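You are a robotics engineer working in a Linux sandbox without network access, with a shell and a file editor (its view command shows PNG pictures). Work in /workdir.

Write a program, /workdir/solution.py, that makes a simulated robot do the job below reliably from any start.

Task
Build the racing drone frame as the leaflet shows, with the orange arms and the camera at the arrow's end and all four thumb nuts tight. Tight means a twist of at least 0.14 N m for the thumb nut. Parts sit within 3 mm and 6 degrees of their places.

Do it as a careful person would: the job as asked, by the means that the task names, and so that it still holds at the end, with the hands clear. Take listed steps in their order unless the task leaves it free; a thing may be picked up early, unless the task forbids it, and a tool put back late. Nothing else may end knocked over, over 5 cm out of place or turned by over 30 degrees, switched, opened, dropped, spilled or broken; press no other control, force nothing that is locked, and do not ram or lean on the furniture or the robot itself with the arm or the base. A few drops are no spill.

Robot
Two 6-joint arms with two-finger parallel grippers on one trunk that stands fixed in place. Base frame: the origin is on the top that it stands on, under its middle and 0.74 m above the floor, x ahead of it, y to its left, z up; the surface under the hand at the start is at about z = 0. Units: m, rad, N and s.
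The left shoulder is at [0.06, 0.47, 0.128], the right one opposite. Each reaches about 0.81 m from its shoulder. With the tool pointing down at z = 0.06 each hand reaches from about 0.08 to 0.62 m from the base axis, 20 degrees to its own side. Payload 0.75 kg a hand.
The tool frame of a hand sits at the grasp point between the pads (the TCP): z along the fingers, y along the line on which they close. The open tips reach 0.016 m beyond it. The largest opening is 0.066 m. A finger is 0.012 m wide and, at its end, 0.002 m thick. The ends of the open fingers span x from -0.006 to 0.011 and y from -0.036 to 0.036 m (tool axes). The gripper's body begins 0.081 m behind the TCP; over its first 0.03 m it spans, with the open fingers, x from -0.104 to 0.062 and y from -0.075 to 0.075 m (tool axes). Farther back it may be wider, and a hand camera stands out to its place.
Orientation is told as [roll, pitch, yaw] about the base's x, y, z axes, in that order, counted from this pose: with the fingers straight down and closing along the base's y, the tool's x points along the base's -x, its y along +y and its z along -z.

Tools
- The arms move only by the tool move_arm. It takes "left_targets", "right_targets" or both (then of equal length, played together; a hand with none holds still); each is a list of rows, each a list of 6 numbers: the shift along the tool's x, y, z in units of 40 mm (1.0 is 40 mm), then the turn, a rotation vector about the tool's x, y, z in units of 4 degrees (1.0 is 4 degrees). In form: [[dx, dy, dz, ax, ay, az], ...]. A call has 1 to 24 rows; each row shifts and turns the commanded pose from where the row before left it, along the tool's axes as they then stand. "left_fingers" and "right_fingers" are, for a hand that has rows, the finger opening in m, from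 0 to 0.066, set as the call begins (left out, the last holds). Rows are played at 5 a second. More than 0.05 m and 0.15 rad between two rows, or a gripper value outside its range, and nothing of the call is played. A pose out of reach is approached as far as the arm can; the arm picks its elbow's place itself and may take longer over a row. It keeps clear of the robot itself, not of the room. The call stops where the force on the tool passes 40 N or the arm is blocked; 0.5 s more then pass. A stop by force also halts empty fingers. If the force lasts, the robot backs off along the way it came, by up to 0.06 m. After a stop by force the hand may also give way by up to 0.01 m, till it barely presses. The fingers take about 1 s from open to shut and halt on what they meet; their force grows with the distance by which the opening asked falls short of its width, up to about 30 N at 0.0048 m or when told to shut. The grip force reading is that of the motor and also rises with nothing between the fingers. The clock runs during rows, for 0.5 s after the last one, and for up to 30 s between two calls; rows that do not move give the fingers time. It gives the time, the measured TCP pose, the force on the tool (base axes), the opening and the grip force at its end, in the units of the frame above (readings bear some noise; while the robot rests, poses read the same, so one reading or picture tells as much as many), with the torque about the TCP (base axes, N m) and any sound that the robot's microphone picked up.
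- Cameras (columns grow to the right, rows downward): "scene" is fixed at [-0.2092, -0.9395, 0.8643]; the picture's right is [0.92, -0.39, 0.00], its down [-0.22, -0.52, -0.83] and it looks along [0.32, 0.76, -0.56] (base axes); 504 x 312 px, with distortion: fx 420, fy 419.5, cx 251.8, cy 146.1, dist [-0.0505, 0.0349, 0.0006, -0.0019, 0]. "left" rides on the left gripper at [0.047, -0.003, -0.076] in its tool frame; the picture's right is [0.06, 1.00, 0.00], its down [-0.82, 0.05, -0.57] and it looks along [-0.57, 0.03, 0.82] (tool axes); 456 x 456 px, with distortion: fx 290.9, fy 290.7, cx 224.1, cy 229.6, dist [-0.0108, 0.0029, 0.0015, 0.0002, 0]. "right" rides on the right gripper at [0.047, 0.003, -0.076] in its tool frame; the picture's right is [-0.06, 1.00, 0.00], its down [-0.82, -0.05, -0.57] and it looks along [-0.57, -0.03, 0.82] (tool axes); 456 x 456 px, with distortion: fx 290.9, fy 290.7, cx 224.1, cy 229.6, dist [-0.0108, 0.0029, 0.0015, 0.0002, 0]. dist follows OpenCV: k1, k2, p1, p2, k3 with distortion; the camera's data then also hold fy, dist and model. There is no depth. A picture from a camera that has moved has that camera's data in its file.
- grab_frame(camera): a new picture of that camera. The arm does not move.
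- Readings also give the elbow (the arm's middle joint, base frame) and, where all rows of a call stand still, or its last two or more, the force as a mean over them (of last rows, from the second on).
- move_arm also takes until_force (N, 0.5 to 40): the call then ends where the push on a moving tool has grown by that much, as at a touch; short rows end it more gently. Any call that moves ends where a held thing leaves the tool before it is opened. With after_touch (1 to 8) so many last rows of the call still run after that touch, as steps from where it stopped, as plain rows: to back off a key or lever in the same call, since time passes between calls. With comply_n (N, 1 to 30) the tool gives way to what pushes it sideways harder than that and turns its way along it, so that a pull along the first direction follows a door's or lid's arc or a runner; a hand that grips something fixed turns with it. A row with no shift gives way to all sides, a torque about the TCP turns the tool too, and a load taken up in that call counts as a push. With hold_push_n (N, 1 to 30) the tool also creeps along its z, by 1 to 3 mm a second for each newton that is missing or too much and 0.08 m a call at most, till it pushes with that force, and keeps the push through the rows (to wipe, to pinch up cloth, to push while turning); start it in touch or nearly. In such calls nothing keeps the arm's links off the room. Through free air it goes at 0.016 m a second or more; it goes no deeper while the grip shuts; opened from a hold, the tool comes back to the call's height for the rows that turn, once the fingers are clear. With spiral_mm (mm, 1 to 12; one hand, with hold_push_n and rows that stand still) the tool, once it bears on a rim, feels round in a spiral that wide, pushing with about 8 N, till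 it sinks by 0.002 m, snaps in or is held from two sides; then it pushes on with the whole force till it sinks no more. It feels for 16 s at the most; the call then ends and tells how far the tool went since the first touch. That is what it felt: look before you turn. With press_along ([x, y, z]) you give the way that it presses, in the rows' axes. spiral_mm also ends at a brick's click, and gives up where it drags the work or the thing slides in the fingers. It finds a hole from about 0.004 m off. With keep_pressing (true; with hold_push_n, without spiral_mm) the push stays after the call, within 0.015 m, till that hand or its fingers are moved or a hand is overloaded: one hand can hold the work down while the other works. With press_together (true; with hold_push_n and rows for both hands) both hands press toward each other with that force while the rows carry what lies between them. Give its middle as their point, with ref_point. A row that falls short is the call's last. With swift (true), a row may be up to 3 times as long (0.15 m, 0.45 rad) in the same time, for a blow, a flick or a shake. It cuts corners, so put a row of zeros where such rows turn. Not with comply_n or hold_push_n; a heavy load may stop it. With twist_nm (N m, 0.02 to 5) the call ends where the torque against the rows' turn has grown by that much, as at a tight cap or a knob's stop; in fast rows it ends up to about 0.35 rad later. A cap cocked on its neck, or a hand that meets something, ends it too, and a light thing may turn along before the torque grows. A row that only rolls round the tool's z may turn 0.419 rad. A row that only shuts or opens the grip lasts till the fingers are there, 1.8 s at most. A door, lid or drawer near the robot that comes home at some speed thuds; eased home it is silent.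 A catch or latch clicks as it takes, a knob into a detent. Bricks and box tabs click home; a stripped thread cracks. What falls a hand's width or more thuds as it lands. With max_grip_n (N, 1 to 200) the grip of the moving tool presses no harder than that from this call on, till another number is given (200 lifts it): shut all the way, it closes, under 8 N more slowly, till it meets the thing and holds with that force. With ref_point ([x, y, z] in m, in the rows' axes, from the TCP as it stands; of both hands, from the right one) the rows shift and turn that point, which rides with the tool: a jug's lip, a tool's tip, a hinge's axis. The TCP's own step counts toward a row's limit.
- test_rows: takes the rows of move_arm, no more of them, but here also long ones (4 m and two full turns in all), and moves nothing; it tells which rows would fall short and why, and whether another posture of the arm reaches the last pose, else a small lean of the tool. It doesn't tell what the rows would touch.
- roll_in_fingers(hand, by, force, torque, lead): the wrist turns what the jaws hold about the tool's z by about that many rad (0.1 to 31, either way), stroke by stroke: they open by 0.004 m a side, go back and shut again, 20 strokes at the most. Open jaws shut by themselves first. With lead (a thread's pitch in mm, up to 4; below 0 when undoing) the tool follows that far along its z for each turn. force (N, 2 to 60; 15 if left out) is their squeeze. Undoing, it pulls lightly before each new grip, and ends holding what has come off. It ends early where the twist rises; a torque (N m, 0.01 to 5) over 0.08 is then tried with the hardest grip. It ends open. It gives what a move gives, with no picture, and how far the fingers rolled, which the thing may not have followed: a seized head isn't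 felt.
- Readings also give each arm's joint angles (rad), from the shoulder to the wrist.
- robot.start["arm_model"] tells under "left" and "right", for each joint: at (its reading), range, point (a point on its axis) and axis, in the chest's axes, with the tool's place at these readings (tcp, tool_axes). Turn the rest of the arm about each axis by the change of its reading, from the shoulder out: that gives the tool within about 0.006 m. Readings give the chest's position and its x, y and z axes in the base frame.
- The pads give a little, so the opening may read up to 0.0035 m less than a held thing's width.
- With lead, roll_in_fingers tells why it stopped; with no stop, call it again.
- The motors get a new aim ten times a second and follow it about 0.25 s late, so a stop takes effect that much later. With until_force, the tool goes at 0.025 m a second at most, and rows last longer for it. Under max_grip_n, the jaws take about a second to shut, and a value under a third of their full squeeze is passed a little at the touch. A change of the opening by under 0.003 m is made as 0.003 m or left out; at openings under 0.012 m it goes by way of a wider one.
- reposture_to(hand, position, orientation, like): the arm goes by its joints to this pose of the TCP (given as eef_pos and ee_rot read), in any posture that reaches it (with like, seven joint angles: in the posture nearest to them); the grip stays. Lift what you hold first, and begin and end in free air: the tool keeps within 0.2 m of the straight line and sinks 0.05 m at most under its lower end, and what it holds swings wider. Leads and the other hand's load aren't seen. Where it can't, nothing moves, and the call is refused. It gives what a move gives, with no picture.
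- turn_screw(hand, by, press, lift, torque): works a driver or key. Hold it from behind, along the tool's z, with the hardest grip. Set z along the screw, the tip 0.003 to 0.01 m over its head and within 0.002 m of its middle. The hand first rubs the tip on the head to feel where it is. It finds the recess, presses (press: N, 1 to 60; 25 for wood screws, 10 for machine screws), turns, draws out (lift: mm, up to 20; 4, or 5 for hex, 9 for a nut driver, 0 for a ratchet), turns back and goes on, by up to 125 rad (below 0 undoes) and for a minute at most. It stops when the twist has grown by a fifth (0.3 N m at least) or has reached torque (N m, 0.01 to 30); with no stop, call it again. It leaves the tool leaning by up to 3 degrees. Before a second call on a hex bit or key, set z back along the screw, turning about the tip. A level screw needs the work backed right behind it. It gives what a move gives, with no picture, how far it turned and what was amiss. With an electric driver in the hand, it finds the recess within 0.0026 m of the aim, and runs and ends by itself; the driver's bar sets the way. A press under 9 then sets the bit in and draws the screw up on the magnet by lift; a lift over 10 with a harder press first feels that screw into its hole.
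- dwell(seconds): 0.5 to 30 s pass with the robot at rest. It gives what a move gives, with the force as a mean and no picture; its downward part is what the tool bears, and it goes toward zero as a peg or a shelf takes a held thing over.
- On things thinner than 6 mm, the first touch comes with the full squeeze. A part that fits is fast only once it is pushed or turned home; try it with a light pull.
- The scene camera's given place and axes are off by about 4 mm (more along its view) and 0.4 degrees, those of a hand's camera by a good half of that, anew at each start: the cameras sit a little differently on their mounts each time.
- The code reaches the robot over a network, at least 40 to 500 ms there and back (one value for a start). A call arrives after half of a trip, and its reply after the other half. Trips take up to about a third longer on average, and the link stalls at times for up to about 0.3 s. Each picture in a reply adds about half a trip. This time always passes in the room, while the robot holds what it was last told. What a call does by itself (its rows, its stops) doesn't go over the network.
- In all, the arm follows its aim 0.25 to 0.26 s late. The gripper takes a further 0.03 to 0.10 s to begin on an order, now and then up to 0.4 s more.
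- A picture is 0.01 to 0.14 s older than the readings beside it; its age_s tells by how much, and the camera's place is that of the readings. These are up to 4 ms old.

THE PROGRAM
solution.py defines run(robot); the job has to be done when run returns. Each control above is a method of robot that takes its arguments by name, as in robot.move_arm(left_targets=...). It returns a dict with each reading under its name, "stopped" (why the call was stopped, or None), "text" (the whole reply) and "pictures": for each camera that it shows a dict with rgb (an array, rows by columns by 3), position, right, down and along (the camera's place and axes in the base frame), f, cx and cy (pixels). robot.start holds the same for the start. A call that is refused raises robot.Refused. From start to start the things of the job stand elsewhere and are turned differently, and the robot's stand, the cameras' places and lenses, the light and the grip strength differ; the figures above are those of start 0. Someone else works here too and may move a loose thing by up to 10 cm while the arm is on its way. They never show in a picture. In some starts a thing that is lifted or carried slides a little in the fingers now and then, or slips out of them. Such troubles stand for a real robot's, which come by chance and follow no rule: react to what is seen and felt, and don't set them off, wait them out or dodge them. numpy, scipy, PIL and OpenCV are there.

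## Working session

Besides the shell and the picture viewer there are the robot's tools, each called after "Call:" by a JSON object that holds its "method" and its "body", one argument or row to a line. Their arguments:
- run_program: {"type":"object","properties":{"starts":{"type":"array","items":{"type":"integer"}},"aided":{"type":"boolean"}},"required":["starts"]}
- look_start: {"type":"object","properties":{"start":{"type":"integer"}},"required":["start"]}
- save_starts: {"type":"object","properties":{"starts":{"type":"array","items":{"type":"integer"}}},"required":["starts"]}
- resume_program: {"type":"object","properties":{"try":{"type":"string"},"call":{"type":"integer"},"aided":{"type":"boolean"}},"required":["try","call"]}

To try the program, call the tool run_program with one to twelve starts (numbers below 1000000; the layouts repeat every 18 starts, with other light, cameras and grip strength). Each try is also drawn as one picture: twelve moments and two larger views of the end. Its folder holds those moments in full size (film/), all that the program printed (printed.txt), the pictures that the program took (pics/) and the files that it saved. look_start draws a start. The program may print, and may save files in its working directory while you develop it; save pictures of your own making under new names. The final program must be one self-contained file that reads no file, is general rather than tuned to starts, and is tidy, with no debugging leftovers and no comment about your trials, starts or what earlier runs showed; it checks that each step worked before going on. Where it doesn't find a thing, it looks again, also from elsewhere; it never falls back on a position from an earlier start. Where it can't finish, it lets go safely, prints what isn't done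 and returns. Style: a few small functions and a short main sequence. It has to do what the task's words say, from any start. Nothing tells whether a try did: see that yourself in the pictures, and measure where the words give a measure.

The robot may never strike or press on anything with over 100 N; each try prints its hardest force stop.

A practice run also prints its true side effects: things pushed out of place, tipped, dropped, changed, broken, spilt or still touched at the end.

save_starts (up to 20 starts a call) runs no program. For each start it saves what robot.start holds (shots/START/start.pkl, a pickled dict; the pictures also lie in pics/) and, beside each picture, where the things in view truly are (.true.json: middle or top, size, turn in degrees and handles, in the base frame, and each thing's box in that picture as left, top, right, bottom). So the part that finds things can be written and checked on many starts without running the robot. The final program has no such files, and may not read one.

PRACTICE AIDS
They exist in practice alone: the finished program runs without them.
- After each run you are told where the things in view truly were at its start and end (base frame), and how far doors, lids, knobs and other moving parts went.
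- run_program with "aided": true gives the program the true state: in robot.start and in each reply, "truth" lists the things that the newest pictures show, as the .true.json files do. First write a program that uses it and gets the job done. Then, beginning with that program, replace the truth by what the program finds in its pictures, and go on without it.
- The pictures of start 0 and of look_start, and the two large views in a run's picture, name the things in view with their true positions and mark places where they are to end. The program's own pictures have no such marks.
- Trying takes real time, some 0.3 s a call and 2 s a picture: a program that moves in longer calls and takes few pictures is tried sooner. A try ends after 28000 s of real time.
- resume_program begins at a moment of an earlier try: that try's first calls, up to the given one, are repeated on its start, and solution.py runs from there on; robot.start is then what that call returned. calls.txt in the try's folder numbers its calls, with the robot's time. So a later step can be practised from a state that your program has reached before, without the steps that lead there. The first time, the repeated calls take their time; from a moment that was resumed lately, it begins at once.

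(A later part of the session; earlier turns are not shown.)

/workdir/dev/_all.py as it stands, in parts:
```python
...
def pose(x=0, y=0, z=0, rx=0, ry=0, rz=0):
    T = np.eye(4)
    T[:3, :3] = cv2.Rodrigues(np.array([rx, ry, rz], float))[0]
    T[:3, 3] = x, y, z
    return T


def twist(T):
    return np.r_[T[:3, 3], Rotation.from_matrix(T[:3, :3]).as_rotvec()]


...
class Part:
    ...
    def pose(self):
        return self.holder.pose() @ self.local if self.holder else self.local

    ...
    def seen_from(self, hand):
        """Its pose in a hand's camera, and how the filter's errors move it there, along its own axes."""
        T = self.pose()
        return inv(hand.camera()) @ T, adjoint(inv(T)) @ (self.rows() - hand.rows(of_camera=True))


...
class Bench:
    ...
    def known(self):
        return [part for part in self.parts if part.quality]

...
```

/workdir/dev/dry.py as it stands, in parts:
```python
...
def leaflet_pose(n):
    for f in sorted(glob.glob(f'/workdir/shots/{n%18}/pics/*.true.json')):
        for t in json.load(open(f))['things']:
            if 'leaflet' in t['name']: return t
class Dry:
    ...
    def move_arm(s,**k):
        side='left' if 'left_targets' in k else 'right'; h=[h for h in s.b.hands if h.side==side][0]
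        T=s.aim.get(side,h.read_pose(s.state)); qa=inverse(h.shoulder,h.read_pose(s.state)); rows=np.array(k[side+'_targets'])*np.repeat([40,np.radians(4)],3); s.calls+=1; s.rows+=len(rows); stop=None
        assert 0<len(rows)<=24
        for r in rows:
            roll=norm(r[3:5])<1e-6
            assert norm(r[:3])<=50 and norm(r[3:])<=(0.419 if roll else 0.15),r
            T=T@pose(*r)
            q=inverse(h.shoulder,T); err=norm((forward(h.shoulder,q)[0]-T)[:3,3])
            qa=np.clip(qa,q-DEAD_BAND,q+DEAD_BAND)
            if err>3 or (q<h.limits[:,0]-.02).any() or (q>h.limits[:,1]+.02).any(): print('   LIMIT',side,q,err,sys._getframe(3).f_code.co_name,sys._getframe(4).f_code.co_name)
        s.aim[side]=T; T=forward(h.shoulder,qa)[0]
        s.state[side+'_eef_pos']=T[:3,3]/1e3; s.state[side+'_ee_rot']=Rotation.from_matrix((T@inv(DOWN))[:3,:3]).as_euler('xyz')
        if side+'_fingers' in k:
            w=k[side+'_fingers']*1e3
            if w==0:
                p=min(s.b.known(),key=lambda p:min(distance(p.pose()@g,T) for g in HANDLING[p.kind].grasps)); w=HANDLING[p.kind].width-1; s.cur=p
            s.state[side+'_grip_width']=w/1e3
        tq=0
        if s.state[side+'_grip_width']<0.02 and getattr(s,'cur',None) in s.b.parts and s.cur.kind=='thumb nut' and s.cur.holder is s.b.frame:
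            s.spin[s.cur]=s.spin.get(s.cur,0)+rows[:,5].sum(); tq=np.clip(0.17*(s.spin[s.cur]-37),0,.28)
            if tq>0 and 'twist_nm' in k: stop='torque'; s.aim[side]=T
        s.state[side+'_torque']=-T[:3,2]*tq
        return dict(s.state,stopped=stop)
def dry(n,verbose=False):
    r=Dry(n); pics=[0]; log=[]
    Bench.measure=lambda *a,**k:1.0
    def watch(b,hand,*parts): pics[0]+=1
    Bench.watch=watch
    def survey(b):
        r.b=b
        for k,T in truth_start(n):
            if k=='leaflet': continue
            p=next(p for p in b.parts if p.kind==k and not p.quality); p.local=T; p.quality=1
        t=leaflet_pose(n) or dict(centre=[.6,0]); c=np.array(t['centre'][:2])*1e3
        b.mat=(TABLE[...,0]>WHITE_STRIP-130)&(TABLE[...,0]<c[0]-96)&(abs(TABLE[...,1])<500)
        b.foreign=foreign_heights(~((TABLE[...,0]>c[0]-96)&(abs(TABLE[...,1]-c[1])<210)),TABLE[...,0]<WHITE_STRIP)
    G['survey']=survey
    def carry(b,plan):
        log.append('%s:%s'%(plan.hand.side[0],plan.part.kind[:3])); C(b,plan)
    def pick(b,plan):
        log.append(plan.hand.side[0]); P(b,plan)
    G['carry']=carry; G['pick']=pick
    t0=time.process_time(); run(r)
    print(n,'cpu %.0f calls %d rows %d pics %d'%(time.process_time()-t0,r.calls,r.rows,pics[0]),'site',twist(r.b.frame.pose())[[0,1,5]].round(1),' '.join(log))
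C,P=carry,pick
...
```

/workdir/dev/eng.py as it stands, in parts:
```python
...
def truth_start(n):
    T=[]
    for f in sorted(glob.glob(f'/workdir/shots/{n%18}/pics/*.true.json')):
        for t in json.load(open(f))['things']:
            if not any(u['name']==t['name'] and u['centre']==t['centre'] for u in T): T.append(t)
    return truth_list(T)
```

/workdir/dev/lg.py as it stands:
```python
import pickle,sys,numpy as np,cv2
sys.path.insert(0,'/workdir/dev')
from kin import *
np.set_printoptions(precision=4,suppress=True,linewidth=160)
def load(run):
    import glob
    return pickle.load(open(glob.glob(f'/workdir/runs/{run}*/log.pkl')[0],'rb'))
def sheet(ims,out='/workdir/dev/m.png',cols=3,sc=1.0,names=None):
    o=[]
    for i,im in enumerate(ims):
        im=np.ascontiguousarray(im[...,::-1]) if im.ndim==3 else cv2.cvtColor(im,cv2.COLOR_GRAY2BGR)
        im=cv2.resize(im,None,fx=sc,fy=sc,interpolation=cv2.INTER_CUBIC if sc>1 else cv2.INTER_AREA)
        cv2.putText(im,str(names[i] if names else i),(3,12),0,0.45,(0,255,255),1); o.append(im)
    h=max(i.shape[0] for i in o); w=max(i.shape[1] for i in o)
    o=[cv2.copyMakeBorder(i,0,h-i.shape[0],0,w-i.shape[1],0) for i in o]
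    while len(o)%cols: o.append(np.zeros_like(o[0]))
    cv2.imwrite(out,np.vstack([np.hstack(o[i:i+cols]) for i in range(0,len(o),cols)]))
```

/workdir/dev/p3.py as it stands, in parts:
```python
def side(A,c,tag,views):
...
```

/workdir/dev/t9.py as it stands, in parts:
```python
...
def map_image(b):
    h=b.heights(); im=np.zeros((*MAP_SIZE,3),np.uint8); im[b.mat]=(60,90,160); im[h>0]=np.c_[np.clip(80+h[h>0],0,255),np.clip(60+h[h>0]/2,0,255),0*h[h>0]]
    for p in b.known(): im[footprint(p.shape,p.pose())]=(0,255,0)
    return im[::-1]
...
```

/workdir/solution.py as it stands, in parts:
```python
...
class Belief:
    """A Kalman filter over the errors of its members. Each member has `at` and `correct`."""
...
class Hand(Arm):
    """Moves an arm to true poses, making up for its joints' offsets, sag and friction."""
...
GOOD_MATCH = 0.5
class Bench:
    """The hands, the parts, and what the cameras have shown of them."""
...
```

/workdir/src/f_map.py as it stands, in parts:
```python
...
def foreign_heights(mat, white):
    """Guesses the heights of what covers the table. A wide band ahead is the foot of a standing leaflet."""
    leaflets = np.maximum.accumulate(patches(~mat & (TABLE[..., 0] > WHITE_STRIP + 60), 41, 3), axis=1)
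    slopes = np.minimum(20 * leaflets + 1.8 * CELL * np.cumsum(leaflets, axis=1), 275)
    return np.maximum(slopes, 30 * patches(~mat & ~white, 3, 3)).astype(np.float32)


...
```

```bash
cd /workdir/dev; export OMP_NUM_THREADS=1 OPENBLAS_NUM_THREADS=1; sed -i 's/min(distance(p.pose()@g,T) for g in HANDLING\[p.kind\].grasps)/min(norm((p.pose()@g-T)[:3,3]) for g in HANDLING[p.kind].grasps)/' dry.py; (python dry.py 0 1 2 3 4 5 6 7 8 > d0.txt 2>&1 &  python dry.py 9 10 11 12 13 14 15 16 17 > d1.txt 2>&1; wait); cat d0.txt d1.txt | cut -c1-200 | uniq | head -80
```

```text
The frame is built and its four thumb nuts are tight.
0 cpu 22 calls 577 rows 2360 pics 177 site [220.   15.   -1.6] l:cam l l:top l l:bot l l l l l l r r r r l r r r r
Giving up: a white arm lies where no hand can take it. Not done: fit a white arm, fit a camera deck, fit a spacer, fit a spacer, fit a spacer, fit a spacer, fit a top plate, fit a thumb nut, fit a thu
1 cpu 16 calls 116 rows 398 pics 52 site [200.   0.   0.] l:spa l r:spa r l:top l l:bot l l l:ora l l l
The frame is built and its four thumb nuts are tight.
2 cpu 23 calls 576 rows 2424 pics 177 site [240.   15.    3.1] r:cam r r:top r l:bot l l l l l r r r r r r r r r r
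The frame is built and its four thumb nuts are tight.
3 cpu 29 calls 616 rows 2632 pics 192 site [220.   15.    3.1] r:spa r l:spa l r:spa r l:bot l l l:ora l l l l l l r r r l r l r r:thu r l
Giving up: a spacer lies where no hand can take it. Not done: fit a spacer, fit a top plate, fit a thumb nut, fit a thumb nut, fit a thumb nut, fit a thumb nut, tighten a thumb nut, tighten a thumb nu
4 cpu 20 calls 193 rows 654 pics 92 site [240.   30.    1.6] r:top r l:bot l l l l l:whi l l l:cam l l r r r
Traceback (most recent call last):
  File "/workdir/dev/dry.py", line 60, in <module>
    for n in sys.argv[1:]: dry(int(n))
                           ~~~^^^^^^^^
  File "/workdir/dev/dry.py", line 56, in dry
    t0=time.process_time(); run(r)
                            ~~~^^^
  File "/workdir/dev/_all.py", line 1439, in run
    attempt(bench, *to_do[0][1:])
    ~~~~~~~^^^^^^^^^^^^^^^^^^^^^^
  File "/workdir/dev/_all.py", line 1353, in attempt
    find_lost(bench)
    ~~~~~~~~~^^^^^^^
  File "/workdir/dev/_all.py", line 1328, in find_lost
    bench.scan(hand, lost, toppled=True)
    ~~~~~~~~~~^^^^^^^^^^^^^^^^^^^^^^^^^^
  File "/workdir/dev/_all.py", line 909, in scan
    view = hand.view()
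  File "/workdir/dev/_all.py", line 630, in view
    picture = self.robot.grab_frame(camera=self.side)['pictures'][self.side]
              ^^^^^^^^^^^^^^^^^^^^^
AttributeError: 'Dry' object has no attribute 'grab_frame'
The frame is built and its four thumb nuts are tight.
9 cpu 22 calls 582 rows 2440 pics 177 site [220.   15.    3.1] r:top r l:bot l l l l l l r r r r:spa r l r r r r r
The frame is built and its four thumb nuts are tight.
10 cpu 28 calls 601 rows 2457 pics 187 site [200.   0.   0.] l:spa l l:top l r:thu r l:bot l l l l l r l r r l l r r r r:thu r r
The frame is built and its four thumb nuts are tight.
11 cpu 29 calls 599 rows 2498 pics 187 site [220.  15.   0.] r:cam r l:top l r:thu r l:bot l l l l l r r l l l l r r r r:thu r r
The frame is built and its four thumb nuts are tight.
12 cpu 24 calls 607 rows 2446 pics 187 site [220.   15.   -1.6] r:cam r r:top r l:bot l l l:ora l l l l r r r r l:spa l l r r r r r
The frame is built and its four thumb nuts are tight.
13 cpu 21 calls 588 rows 2437 pics 182 site [200.   0.   0.] r:cam r r:top r l:bot l l l l l r l l r r:spa r r r r r r r
The frame is built and its four thumb nuts are tight.
14 cpu 19 calls 573 rows 2288 pics 177 site [220.   15.    1.6] l:cam l r:spa r l:bot l l l l l l r r r r r r r r r
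Traceback (most recent call last):
  File "/workdir/dev/dry.py", line 60, in <module>
    for n in sys.argv[1:]: dry(int(n))
                           ~~~^^^^^^^^
  File "/workdir/dev/dry.py", line 56, in dry
    t0=time.process_time(); run(r)
                            ~~~^^^
  File "/workdir/dev/_all.py", line 1439, in run
    attempt(bench, *to_do[0][1:])
    ~~~~~~~^^^^^^^^^^^^^^^^^^^^^^
  File "/workdir/dev/_all.py", line 1353, in attempt
    find_lost(bench)
    ~~~~~~~~~^^^^^^^
  File "/workdir/dev/_all.py", line 1328, in find_lost
    bench.scan(hand, lost, toppled=True)
    ~~~~~~~~~~^^^^^^^^^^^^^^^^^^^^^^^^^^
  File "/workdir/dev/_all.py", line 909, in scan
    view = hand.view()
  File "/workdir/dev/_all.py", line 630, in view
    picture = self.robot.grab_frame(camera=self.side)['pictures'][self.side]
              ^^^^^^^^^^^^^^^^^^^^^
AttributeError: 'Dry' object has no attribute 'grab_frame'
```

```bash
cd /workdir/dev; export OMP_NUM_THREADS=1 OPENBLAS_NUM_THREADS=1; python - <<'EOF'
s=open('dry.py').read()
s=s.replace("        t=leaflet_pose(n) or","        for i,p in enumerate(p for p in b.parts if not p.quality): print('  missing',p.kind); p.local=pose(200+50*i,-420); p.quality=1\n        t=leaflet_pose(n) or")
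s=s.replace("    print(n,'cpu","    if verbose: return r.b\n    print(n,'cpu")
open('dry.py','w').write(s)
EOF
cat > dd.py <<'EOF'
from dry import *
from t9 import map_image
ims=[]
for n in map(int,sys.argv[1:]):
    b=dry(n,True); print(leaflet_pose(n))
    for p in b.known(): print(p.kind,twist(p.pose())[[0,1,5]].round(1),end='; ')
    ims.append(cv2.resize(map_image(b),None,fx=2,fy=2,interpolation=0))
sheet(ims,cols=3,out='/workdir/dev/m.png')
EOF
python dd.py 1 4 | cut -c1-900
```

```text
Giving up: a white arm lies where no hand can take it. Not done: fit a white arm, fit a camera deck, fit a spacer, fit a spacer, fit a spacer, fit a spacer, fit a top plate, fit a thumb nut, fit a thumb nut, fit a thumb nut, fit a thumb nut, tighten a thumb nut, tighten a thumb nut, tighten a thumb nut, tighten a thumb nut.
{'name': 'racing frame leaflet', 'centre': [0.546, 0.186, 0.133], 'size': [0.42, 0.193, 0.265], 'yaw': -90.0, 'tilt': 0, 'foot_top_z': [0.0, 0.265], 'box': [-10, 195, 397, 464]}
bottom plate [200.   0.   0.]; white arm [416.  297.    1.6]; camera deck [ 381.4 -115.8   -2.5]; spacer [195. 150.   0.]; spacer [ 195. -225.    0.]; spacer [231.  102.   -0.2]; spacer [ 208.  -111.    -2.1]; top plate [295.  400.    0.8]; thumb nut [ 133.  -242.     0.6]; thumb nut [ 220.  -170.    -1.9]; thumb nut [ 268.  -235.    -1.2]; thumb nut [ 330.  -228.    -1.2]; Giving up: a spacer lies where no hand can take it. Not done: fit a spacer, fit a top plate, fit a thumb nut, fit a thumb nut, fit a thumb nut, fit a thumb nut, tighten a thumb nut, tighten a thumb nut, tighten a thumb nut, tighten a thumb nut.
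None
bottom plate [240.   30.    1.6]; spacer [499.  -74.    2.2]; top plate [ 220. -175.    0.]; thumb nut [ 163.  -304.     2.4]; thumb nut [ 242.  -291.    -1.2]; thumb nut [ 373.  -296.    -1.5]; thumb nut [ 388.  -254.    -1.9]; 
```

View /workdir/dev/m.png

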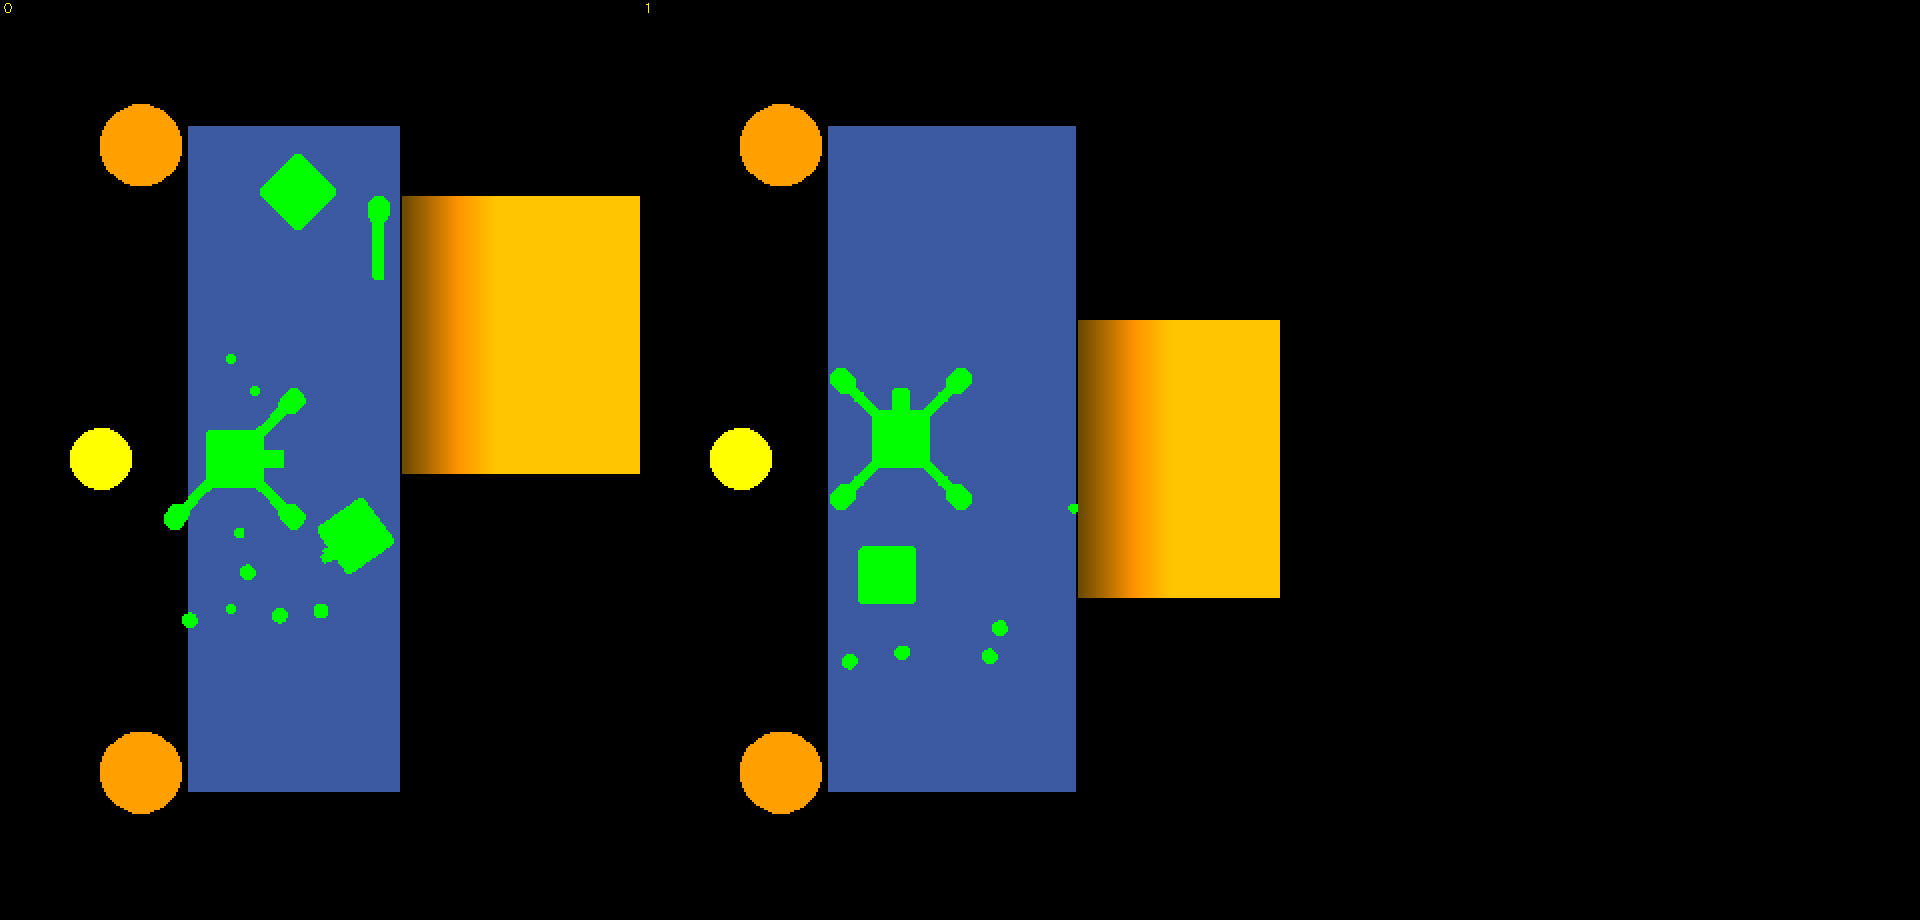

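```bash
cd /workdir/dev; python - <<'EOF'
from eng import *
ims=[cv2.cvtColor(cv2.imread(f'/workdir/shots/{n}/pics/000_scene.png'),cv2.COLOR_BGR2RGB) for n in (1,4)]
ims=[cv2.resize(i,None,fx=2,fy=2,interpolation=cv2.INTER_CUBIC) for i in ims]
sheet(ims,cols=2,out='/workdir/dev/m.png')
for n in range(18):
    t=None
    for f in sorted(glob.glob(f'/workdir/shots/{n}/pics/*.true.json')):
        for u in json.load(open(f))['things']:
            if 'leaflet' in u['name']: t=u
    far=max(truth_start(n),key=lambda kt:kt[1][0,3] if kt[0]!='leaflet' else 0)
    print(n,t and (t['centre'],t['yaw']),far[0],twist(far[1])[[0,1,5]].round(1))
EOF
```

```text
0 ([0.604, 0.063, 0.133], -92.0) spacer [ 465.  -285.    -2.5]
1 ([0.546, 0.186, 0.133], -90.0) white arm [416.  297.    1.6]
2 None thumb nut [ 474.  -228.    -1.7]
3 None thumb nut [469.  -27.   -1.9]
4 None spacer [ 593.  -289.    -0.8]
5 ([0.535, 0.032, 0.133], -89.0) white arm [399.3 125.4   1.7]
6 ([0.629, 0.13, 0.133], -89.0) spacer [491.  -32.   -0.4]
7 None spacer [513.  -54.   -0.8]
8 ([0.577, -0.003, 0.133], -90.0) spacer [ 437.  -284.    -2.5]
9 None spacer [ 493. -137.   -0.]
10 ([0.628, 0.184, 0.133], -89.0) thumb nut [ 547.  -102.    -1.6]
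11 None thumb nut [ 494.  -115.    -1.2]
12 ([0.562, 0.049, 0.133], -89.0) spacer [ 516.  -314.    -2.4]
13 ([0.542, 0.168, 0.133], -90.0) spacer [ 355.  -136.     1.8]
14 ([0.57, 0.134, 0.133], -88.0) spacer [ 500.  -196.     2.4]
15 None spacer [ 601. -216.    2.]
16 None spacer [ 468.  -361.     1.6]
17 None white arm [486.6 234.2   1.7]
```

View /workdir/dev/m.png

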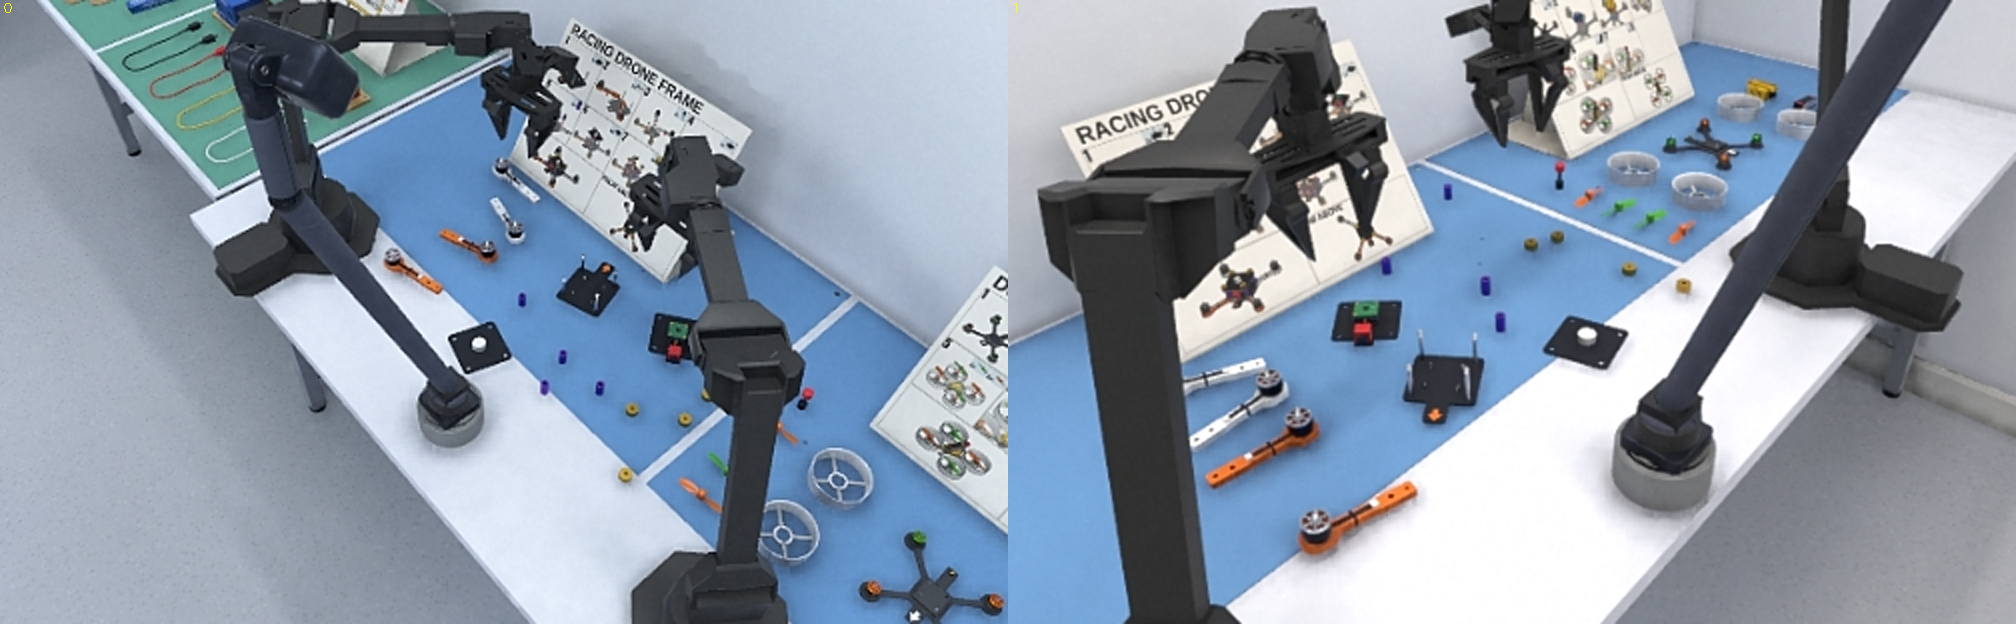

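```bash
cd /workdir; export OMP_NUM_THREADS=1 OPENBLAS_NUM_THREADS=1
sed -i 's/slopes = np.minimum(20 \* leaflets + 1.8 \* CELL \* np.cumsum(leaflets, axis=1), 275)/slopes = np.minimum(2 * CELL * np.cumsum(leaflets, axis=1), 275)/' src/f_map.py
cat > dev/wrap.py <<'EOF'

# ---- dev only
import pickle, time, traceback, sys
np.set_printoptions(precision=2,suppress=True,linewidth=170)
class Rec:
    def __init__(s,robot): s.r=robot; s.start=robot.start; s.log=[]; s.Refused=robot.Refused; s.t0=time.time()
    def __getattr__(s,name):
        f=getattr(s.r,name)
        def g(**k):
            r=f(**k); s.log.append((name,k,r))
            if r.get('stopped') and 'torque grew' not in r['stopped']: ev('STOP',r['stopped'][:150])
            return r
        return g
    def dump(s):
        pickle.dump((s.start,s.log),open('log.pkl','wb')); print('calls',len(s.log),'pics',sum(e[0]=='grab_frame' for e in s.log),'real',round(time.time()-s.t0),'cpu',round(time.process_time()))
EV=[]; REC=[None]
def fmt(x):
    if isinstance(x,np.ndarray) and x.shape==(4,4): x=twist(x); return '(%.1f %.1f %.1f|%.2f %.2f %.2f)'%tuple(x)
    if isinstance(x,Part): return x.kind+'#%d'%(x.at.start//6-6)
    if isinstance(x,Hand): return x.side
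    if isinstance(x,Plan): return 'plan(%s %s at %s grasp %s goal %s)'%(fmt(x.part),x.hand.side,fmt(x.part.pose()),fmt(x.grasp),fmt(x.goal))
    if isinstance(x,(Bench,View)) or callable(x): return ''
    if isinstance(x,list): return '['+' '.join(map(fmt,x))+']'
    return '%.3f'%x if isinstance(x,float) else str(x)
def ev(*a): EV.append('%4d '%(len(REC[0].log) if REC[0] else 0)+' '.join(map(fmt,a)))
def traced(name,show=False):
    f=globals()[name]
    def g(*a,**k):
        if not show: ev('>',name,*a)
        try: r=f(*a,**k)
        except (Setback,Trouble) as e: ev('!',name,e); raise
        if show: ev('<',name,*a[1:],'=',r)
        return r
    globals()[name]=g
for n in 'pick put mount thread_on press_home let_go park fit_part tighten set_fence free_hands place_plate grip_nut'.split(): traced(n)
for n in 'lower spin_nut torque_in_steps choose_site thread_on'.split(): traced(n,True)
_measure,_loosen,_scan,_settle=Bench.measure,Belief.loosen,Bench.scan,Hand.settle
def measure(s,hand,view,part,insist=False):
    Z0=part.seen_from(hand)[0]; m=_measure(s,hand,view,part,insist)
    if insist or (m is not None and m<GOOD_MATCH and sys._getframe(1).f_code.co_name=='watch' and False):
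        d=twist(inv(Z0)@part.seen_from(hand)[0]); ev('     see',hand.side[0],part,m,'moved %.1f %.1f %.1f|%.0f %.0f %.0f'%(*d[:3],*d[3:]*1e3))
    return m
def loosen(s,member,*a,**k):
    if sys._getframe(1).f_code.co_name=='absorb': ev('     SURPRISE',member)
    _loosen(s,member,*a,**k)
def scan(s,hand,kinds,toppled):
    _scan(s,hand,kinds,toppled); ev('scan',hand,hand.pose(),'lost:',[p for p in s.parts if not p.quality])
def settle(s,goal,tol):
    n=len(REC[0].log); r=_settle(s,goal,tol); ev('     settle',len(REC[0].log)-n,r); return r
Bench.measure,Belief.loosen,Bench.scan,Hand.settle=measure,loosen,scan,settle
_run=run
def run(robot):
    robot=REC[0]=Rec(robot)
    try: _run(robot)
    except Exception: traceback.print_exc(limit=-4)
    open('events.txt','w').write('\n'.join(EV)+'\n'); robot.dump()
EOF
cat > mk.sh <<'EOF'
#!/bin/sh
cd /workdir; cat src/[a-z]_*.py $1 > solution.py; python -c "import ast;ast.parse(open('solution.py').read())"; wc -l solution.py
EOF
chmod +x mk.sh; ./mk.sh dev/wrap.py; cd dev; python dry.py 1 5 15 | cut -c1-200
```

```text
1503 solution.py
The frame is built and its four thumb nuts are tight.
1 cpu 23 calls 603 rows 2475 pics 187 site [200.   0.   0.] l:spa l r:spa r l:top l l:bot l l l:ora l l l l r r l r l l r r r r
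  missing white arm
The frame is built and its four thumb nuts are tight.
5 cpu 21 calls 575 rows 2385 pics 177 site [200.   0.   0.] r:cam r r:spa r l:bot l l l r l r r r r r r r r r r
  missing white arm
Giving up: a spacer lies where no hand can take it. Not done: fit a spacer, fit a top plate, fit a thumb nut, fit a thumb nut, fit a thumb nut, fit a thumb nut, tighten a thumb nut, tighten a thumb nu
15 cpu 16 calls 173 rows 631 pics 82 site [220.   15.   -1.6] r:spa r l:bot l l l r l r r l l
```

Call:
{"method": "run_program", "body": {
  "starts": [109,112,113,117],
  "aided": true
}}

```text
start 109: the program ran to its end; ended at 871 s after 551 calls; force stops 0; side effects: none; picture: runs/019_start109/film.png
truly, at the start (base frame, m): bottom plate middle [0.351, 0.052, 0.025], turned 106.0 degrees; motor arm middle [0.127, 0.271, 0.021], turned 104.0 degrees; motor arm middle [0.243, 0.266, 0.021], turned -75.0 degrees; motor arm middle [0.337, 0.27, 0.021], turned -108.0 degrees; motor arm middle [0.416, 0.331, 0.021], turned 90.0 degrees; camera deck middle [0.374, -0.121, 0.011], turned -55.0 degrees; top plate middle [0.119, 0.078, 0.008], turned -107.0 degrees; spacer middle [0.204, -0.029, 0.012], turned 34.0 degrees; spacer middle [0.143, -0.054, 0.012], turned 11.0 degrees; spacer middle [0.231, 0.102, 0.012], turned -12.0 degrees; spacer middle [0.208, -0.111, 0.012], turned -121.0 degrees; thumb nut middle [0.133, -0.242, 0.007], turned 37.0 degrees; thumb nut middle [0.22, -0.17, 0.007], turned -106.0 degrees; thumb nut middle [0.268, -0.235, 0.007], turned -66.0 degrees; thumb nut middle [0.33, -0.228, 0.007], turned -70.0 degrees; racing frame leaflet middle [0.546, 0.186, 0.133], turned -90.0 degrees
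truly, at the end (base frame, m): bottom plate middle [0.236, 0.014, 0.025], turned 88.0 degrees; motor arm middle [0.275, -0.043, 0.023], turned -45.0 degrees; motor arm middle [0.278, 0.069, 0.023], turned 44.0 degrees; motor arm middle [0.163, -0.041, 0.023], turned -134.0 degrees; motor arm middle [0.165, 0.074, 0.023], turned 133.0 degrees; camera deck middle [0.374, -0.121, 0.011], turned -55.0 degrees; top plate middle [0.277, 0.426, 0.008], turned 179.0 degrees; spacer middle [0.27, -0.124, 0.012], turned -46.0 degrees; spacer middle [0.245, -0.073, 0.012], turned 44.0 degrees; spacer middle [0.231, 0.102, 0.012], turned -12.0 degrees; spacer middle [0.208, -0.111, 0.012], turned -121.0 degrees; thumb nut middle [0.133, -0.242, 0.007], turned 37.0 degrees; thumb nut middle [0.22, -0.17, 0.007], turned -106.0 degrees; thumb nut middle [0.268, -0.235, 0.007], turned -66.0 degrees; thumb nut middle [0.33, -0.228, 0.007], turned -70.0 degrees; propeller duct middle [0.236, -0.45, 0.013], turned -90.0 degrees
Trying again: the white arm is not down on its seat.
Trying again: the white arm is not down on its seat.
Trying again: the white arm is not down on its seat.
Trying again: the white arm is not down on its seat.
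Trying again: the white arm is not down on its seat.
Trying again: the white arm is not down on its seat.
Trying again: the white arm is not down on its seat.
Giving up: too many setbacks. Not done: fit a white arm, fit a camera deck, fit a spacer, fit a spacer, fit a spacer, fit a spacer, fit a top plate, fit a thumb nut, fit a thumb nut, fit a thumb nut, fit a thumb nut, tighten a thumb nut, tighten a thumb nut, tighten a thumb nut, tighten a thumb nut.
calls 551 pics 155 real 895 cpu 130

start 112: the program ran to its end; ended at 597 s after 511 calls; force stops 0; side effects: none; picture: runs/019_start112/film.png
truly, at the start (base frame, m): bottom plate middle [0.261, 0.053, 0.025], turned -145.0 degrees; motor arm middle [0.325, 0.251, 0.021], turned -99.0 degrees; motor arm middle [0.395, 0.234, 0.021], turned -90.0 degrees; motor arm middle [0.473, 0.217, 0.021], turned 70.0 degrees; camera deck middle [0.425, 0.025, 0.011], turned -136.0 degrees; top plate middle [0.192, -0.127, 0.008], turned 15.0 degrees; spacer middle [0.289, -0.078, 0.012], turned -125.0 degrees; spacer middle [0.499, -0.074, 0.012], turned 124.0 degrees; spacer middle [0.36, -0.127, 0.012], turned -174.0 degrees; spacer middle [0.593, -0.289, 0.012], turned -46.0 degrees; thumb nut middle [0.163, -0.304, 0.007], turned 136.0 degrees; thumb nut middle [0.242, -0.291, 0.007], turned -69.0 degrees; thumb nut middle [0.373, -0.296, 0.007], turned -87.0 degrees; thumb nut middle [0.388, -0.254, 0.007], turned -110.0 degrees; racing frame leaflet middle [0.626, 0.015, 0.133], turned -90.0 degrees; push-on propeller middle [0.303, -0.435, 0.008], turned -95.0 degrees
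truly, at the end (base frame, m): bottom plate middle [0.234, 0.052, 0.025], turned 177.0 degrees; motor arm middle [0.179, 0.094, 0.023], turned 134.0 degrees; motor arm middle [0.293, 0.088, 0.023], turned 40.0 degrees; motor arm middle [0.287, -0.023, 0.023], turned -47.0 degrees; motor arm middle [0.176, -0.02, 0.023], turned -134.0 degrees; camera deck middle [0.234, 0.045, 0.024], turned 177.0 degrees; top plate middle [0.192, -0.127, 0.008], turned 15.0 degrees; spacer middle [0.289, -0.078, 0.012], turned -125.0 degrees; spacer middle [0.499, -0.074, 0.012], turned 124.0 degrees; spacer middle [0.36, -0.127, 0.012], turned -174.0 degrees; spacer middle [0.593, -0.289, 0.012], turned -46.0 degrees; thumb nut middle [0.163, -0.304, 0.007], turned 136.0 degrees; thumb nut middle [0.242, -0.291, 0.007], turned -69.0 degrees; thumb nut middle [0.373, -0.296, 0.007], turned -87.0 degrees; thumb nut middle [0.388, -0.254, 0.007], turned -110.0 degrees; push-on propeller middle [0.245, -0.435, 0.008], turned -84.0 degrees
Trying again: the camera deck is not down on its seat.
Trying again: the camera deck is not down on its seat.
Trying again: the camera deck is not down on its seat.
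Trying again: the camera deck is not down on its seat.
Trying again: the camera deck is not down on its seat.
Trying again: the camera deck is not down on its seat.
Trying again: the camera deck is not down on its seat.
Giving up: too many setbacks. Not done: fit a camera deck, fit a spacer, fit a spacer, fit a spacer, fit a spacer, fit a top plate, fit a thumb nut, fit a thumb nut, fit a thumb nut, fit a thumb nut, tighten a thumb nut, tighten a thumb nut, tighten a thumb nut, tighten a thumb nut.
calls 511 pics 144 real 698 cpu 126

start 113: the program ran to its end; ended at 1124 s after 1041 calls; force stops 0; side effects: none; picture: runs/019_start113/film.png
truly, at the start (base frame, m): bottom plate middle [0.284, 0.022, 0.025], turned 83.0 degrees; motor arm middle [0.133, 0.198, 0.021], turned 113.0 degrees; motor arm middle [0.225, 0.205, 0.021], turned -102.0 degrees; motor arm middle [0.318, 0.258, 0.021], turned -83.0 degrees; motor arm middle [0.394, 0.159, 0.021], turned 99.0 degrees; camera deck middle [0.228, -0.128, 0.011], turned -116.0 degrees; top plate middle [0.043, -0.235, 0.008], turned 0.0 degrees; spacer middle [0.343, -0.186, 0.012], turned 76.0 degrees; spacer middle [0.137, -0.084, 0.012], turned 161.0 degrees; spacer middle [0.39, -0.127, 0.012], turned -71.0 degrees; spacer middle [0.115, -0.15, 0.012], turned 62.0 degrees; thumb nut middle [0.315, -0.261, 0.007], turned -112.0 degrees; thumb nut middle [0.164, -0.268, 0.007], turned -112.0 degrees; thumb nut middle [0.227, -0.227, 0.007], turned -98.0 degrees; thumb nut middle [0.36, -0.235, 0.007], turned -130.0 degrees; racing frame leaflet middle [0.535, 0.032, 0.133], turned -89.0 degrees
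truly, at the end (base frame, m): bottom plate middle [0.309, 0.03, 0.025], turned 95.0 degrees; motor arm middle [0.352, -0.024, 0.023], turned -43.0 degrees; motor arm middle [0.341, 0.091, 0.023], turned 54.0 degrees; motor arm middle [0.24, -0.03, 0.023], turned -133.0 degrees; motor arm middle [0.232, 0.081, 0.023], turned 139.0 degrees; camera deck middle [0.302, 0.03, 0.024], turned 95.0 degrees; top plate middle [0.043, -0.235, 0.008], turned 0.0 degrees; spacer middle [0.272, -0.073, 0.012], turned 43.0 degrees; spacer middle [0.328, 0.0, 0.028], turned 160.0 degrees; spacer middle [0.39, -0.127, 0.012], turned -71.0 degrees; spacer middle [0.322, 0.064, 0.028], turned 110.0 degrees; thumb nut middle [0.315, -0.261, 0.007], turned -112.0 degrees; thumb nut middle [0.36, -0.235, 0.007], turned -130.0 degrees; push-on propeller middle [0.253, -0.435, 0.008], turned -95.0 degrees; push-on propeller middle [0.311, -0.435, 0.008], turned -98.0 degrees; propeller duct middle [0.236, -0.55, 0.013], turned -90.0 degrees
Trying again: stopped in row 1 (left hand): the held thing left the tool; the commanded pose is now the measured one.
Trying again: the camera deck is not down on its seat.
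Trying again: the camera deck is not down on its seat.
Trying again: the spacer is not down on its seat.
Trying again: the spacer is not down on its seat.
Trying again: the spacer is not down on its seat.
Trying again: the spacer is not where it should be.
Trying again: the spacer is not down on its seat.
Trying again: the spacer is not down on its seat.
Trying again: the bottom plate is not where it should be.
Trying again: the spacer is not down on its seat.
Trying again: the spacer is not down on its seat.
Trying again: the spacer is not down on its seat.
Giving up: too many setbacks. Not done: fit a spacer, fit a spacer, fit a spacer, fit a top plate, fit a thumb nut, fit a thumb nut, fit a thumb nut, fit a thumb nut, tighten a thumb nut, tighten a thumb nut, tighten a thumb nut, tighten a thumb nut.
calls 1041 pics 273 real 1367 cpu 183

start 117: the program ran to its end; ended at 871 s after 614 calls; force stops 1, the hardest at 47 N; side effects: none; picture: runs/019_start117/film.png
truly, at the start (base frame, m): bottom plate middle [0.276, 0.148, 0.025], turned -85.0 degrees; motor arm middle [0.217, 0.287, 0.021], turned 70.0 degrees; motor arm middle [0.312, 0.329, 0.021], turned -102.0 degrees; motor arm middle [0.39, 0.229, 0.021], turned -97.0 degrees; motor arm middle [0.464, 0.319, 0.021], turned 109.0 degrees; camera deck middle [0.415, 0.088, 0.011], turned 92.0 degrees; top plate middle [0.327, -0.071, 0.008], turned 143.0 degrees; spacer middle [0.493, -0.137, 0.012], turned -1.0 degrees; spacer middle [0.308, -0.282, 0.012], turned -148.0 degrees; spacer middle [0.244, -0.139, 0.012], turned -29.0 degrees; spacer middle [0.107, -0.166, 0.012], turned -153.0 degrees; thumb nut middle [0.356, -0.182, 0.007], turned -69.0 degrees; thumb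 nut middle [0.203, -0.273, 0.007], turned -99.0 degrees; thumb nut middle [0.424, -0.156, 0.007], turned -81.0 degrees; thumb nut middle [0.303, -0.166, 0.007], turned -70.0 degrees; racing frame leaflet middle [0.623, 0.125, 0.133], turned -90.0 degrees
truly, at the end (base frame, m): bottom plate middle [0.166, -0.018, 0.025], turned -86.0 degrees; motor arm middle [0.127, -0.075, 0.023], turned -134.0 degrees; motor arm middle [0.122, 0.036, 0.023], turned 138.0 degrees; motor arm middle [0.235, 0.042, 0.023], turned 46.0 degrees; motor arm middle [0.242, -0.069, 0.023], turned -41.0 degrees; camera deck middle [0.173, -0.017, 0.024], turned -87.0 degrees; top plate middle [0.419, -0.047, 0.008], turned 91.0 degrees; spacer middle [0.493, -0.137, 0.012], turned -1.0 degrees; spacer middle [0.306, 0.157, 0.006], turned -74.0 degrees; spacer middle [0.296, 0.001, 0.012], turned -43.0 degrees; spacer middle [0.152, -0.051, 0.028], turned 68.0 degrees; thumb nut middle [0.356, -0.182, 0.007], turned -69.0 degrees; thumb nut middle [0.203, -0.273, 0.007], turned -99.0 degrees; thumb nut middle [0.424, -0.156, 0.007], turned -81.0 degrees; thumb nut middle [0.303, -0.166, 0.007], turned -70.0 degrees; propeller duct middle [0.286, -0.5, 0.013], turned -90.0 degrees
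Trying again: stopped in row 1 (left hand): the held thing left the tool; the commanded pose is now the measured one.
Trying again: the spacer is not down on its seat.
Trying again: the spacer is not down on its seat.
Trying again: the spacer is not down on its seat.
Trying again: the fingers missed the spacer.
Trying again: the spacer is not down on its seat.
Trying again: the fingers missed the spacer.
Trying again: stopped in row 1 (left hand): the force on the tool passed its limit at 47 N (the readings are from after the stop); the commanded pose is now the measured one.
Giving up: too many setbacks. Not done: fit a spacer, fit a spacer, fit a spacer, fit a spacer, fit a top plate, fit a thumb nut, fit a thumb nut, fit a thumb nut, fit a thumb nut, tighten a thumb nut, tighten a thumb nut, tighten a thumb nut, tighten a thumb nut.
calls 614 pics 157 real 1027 cpu 143
```

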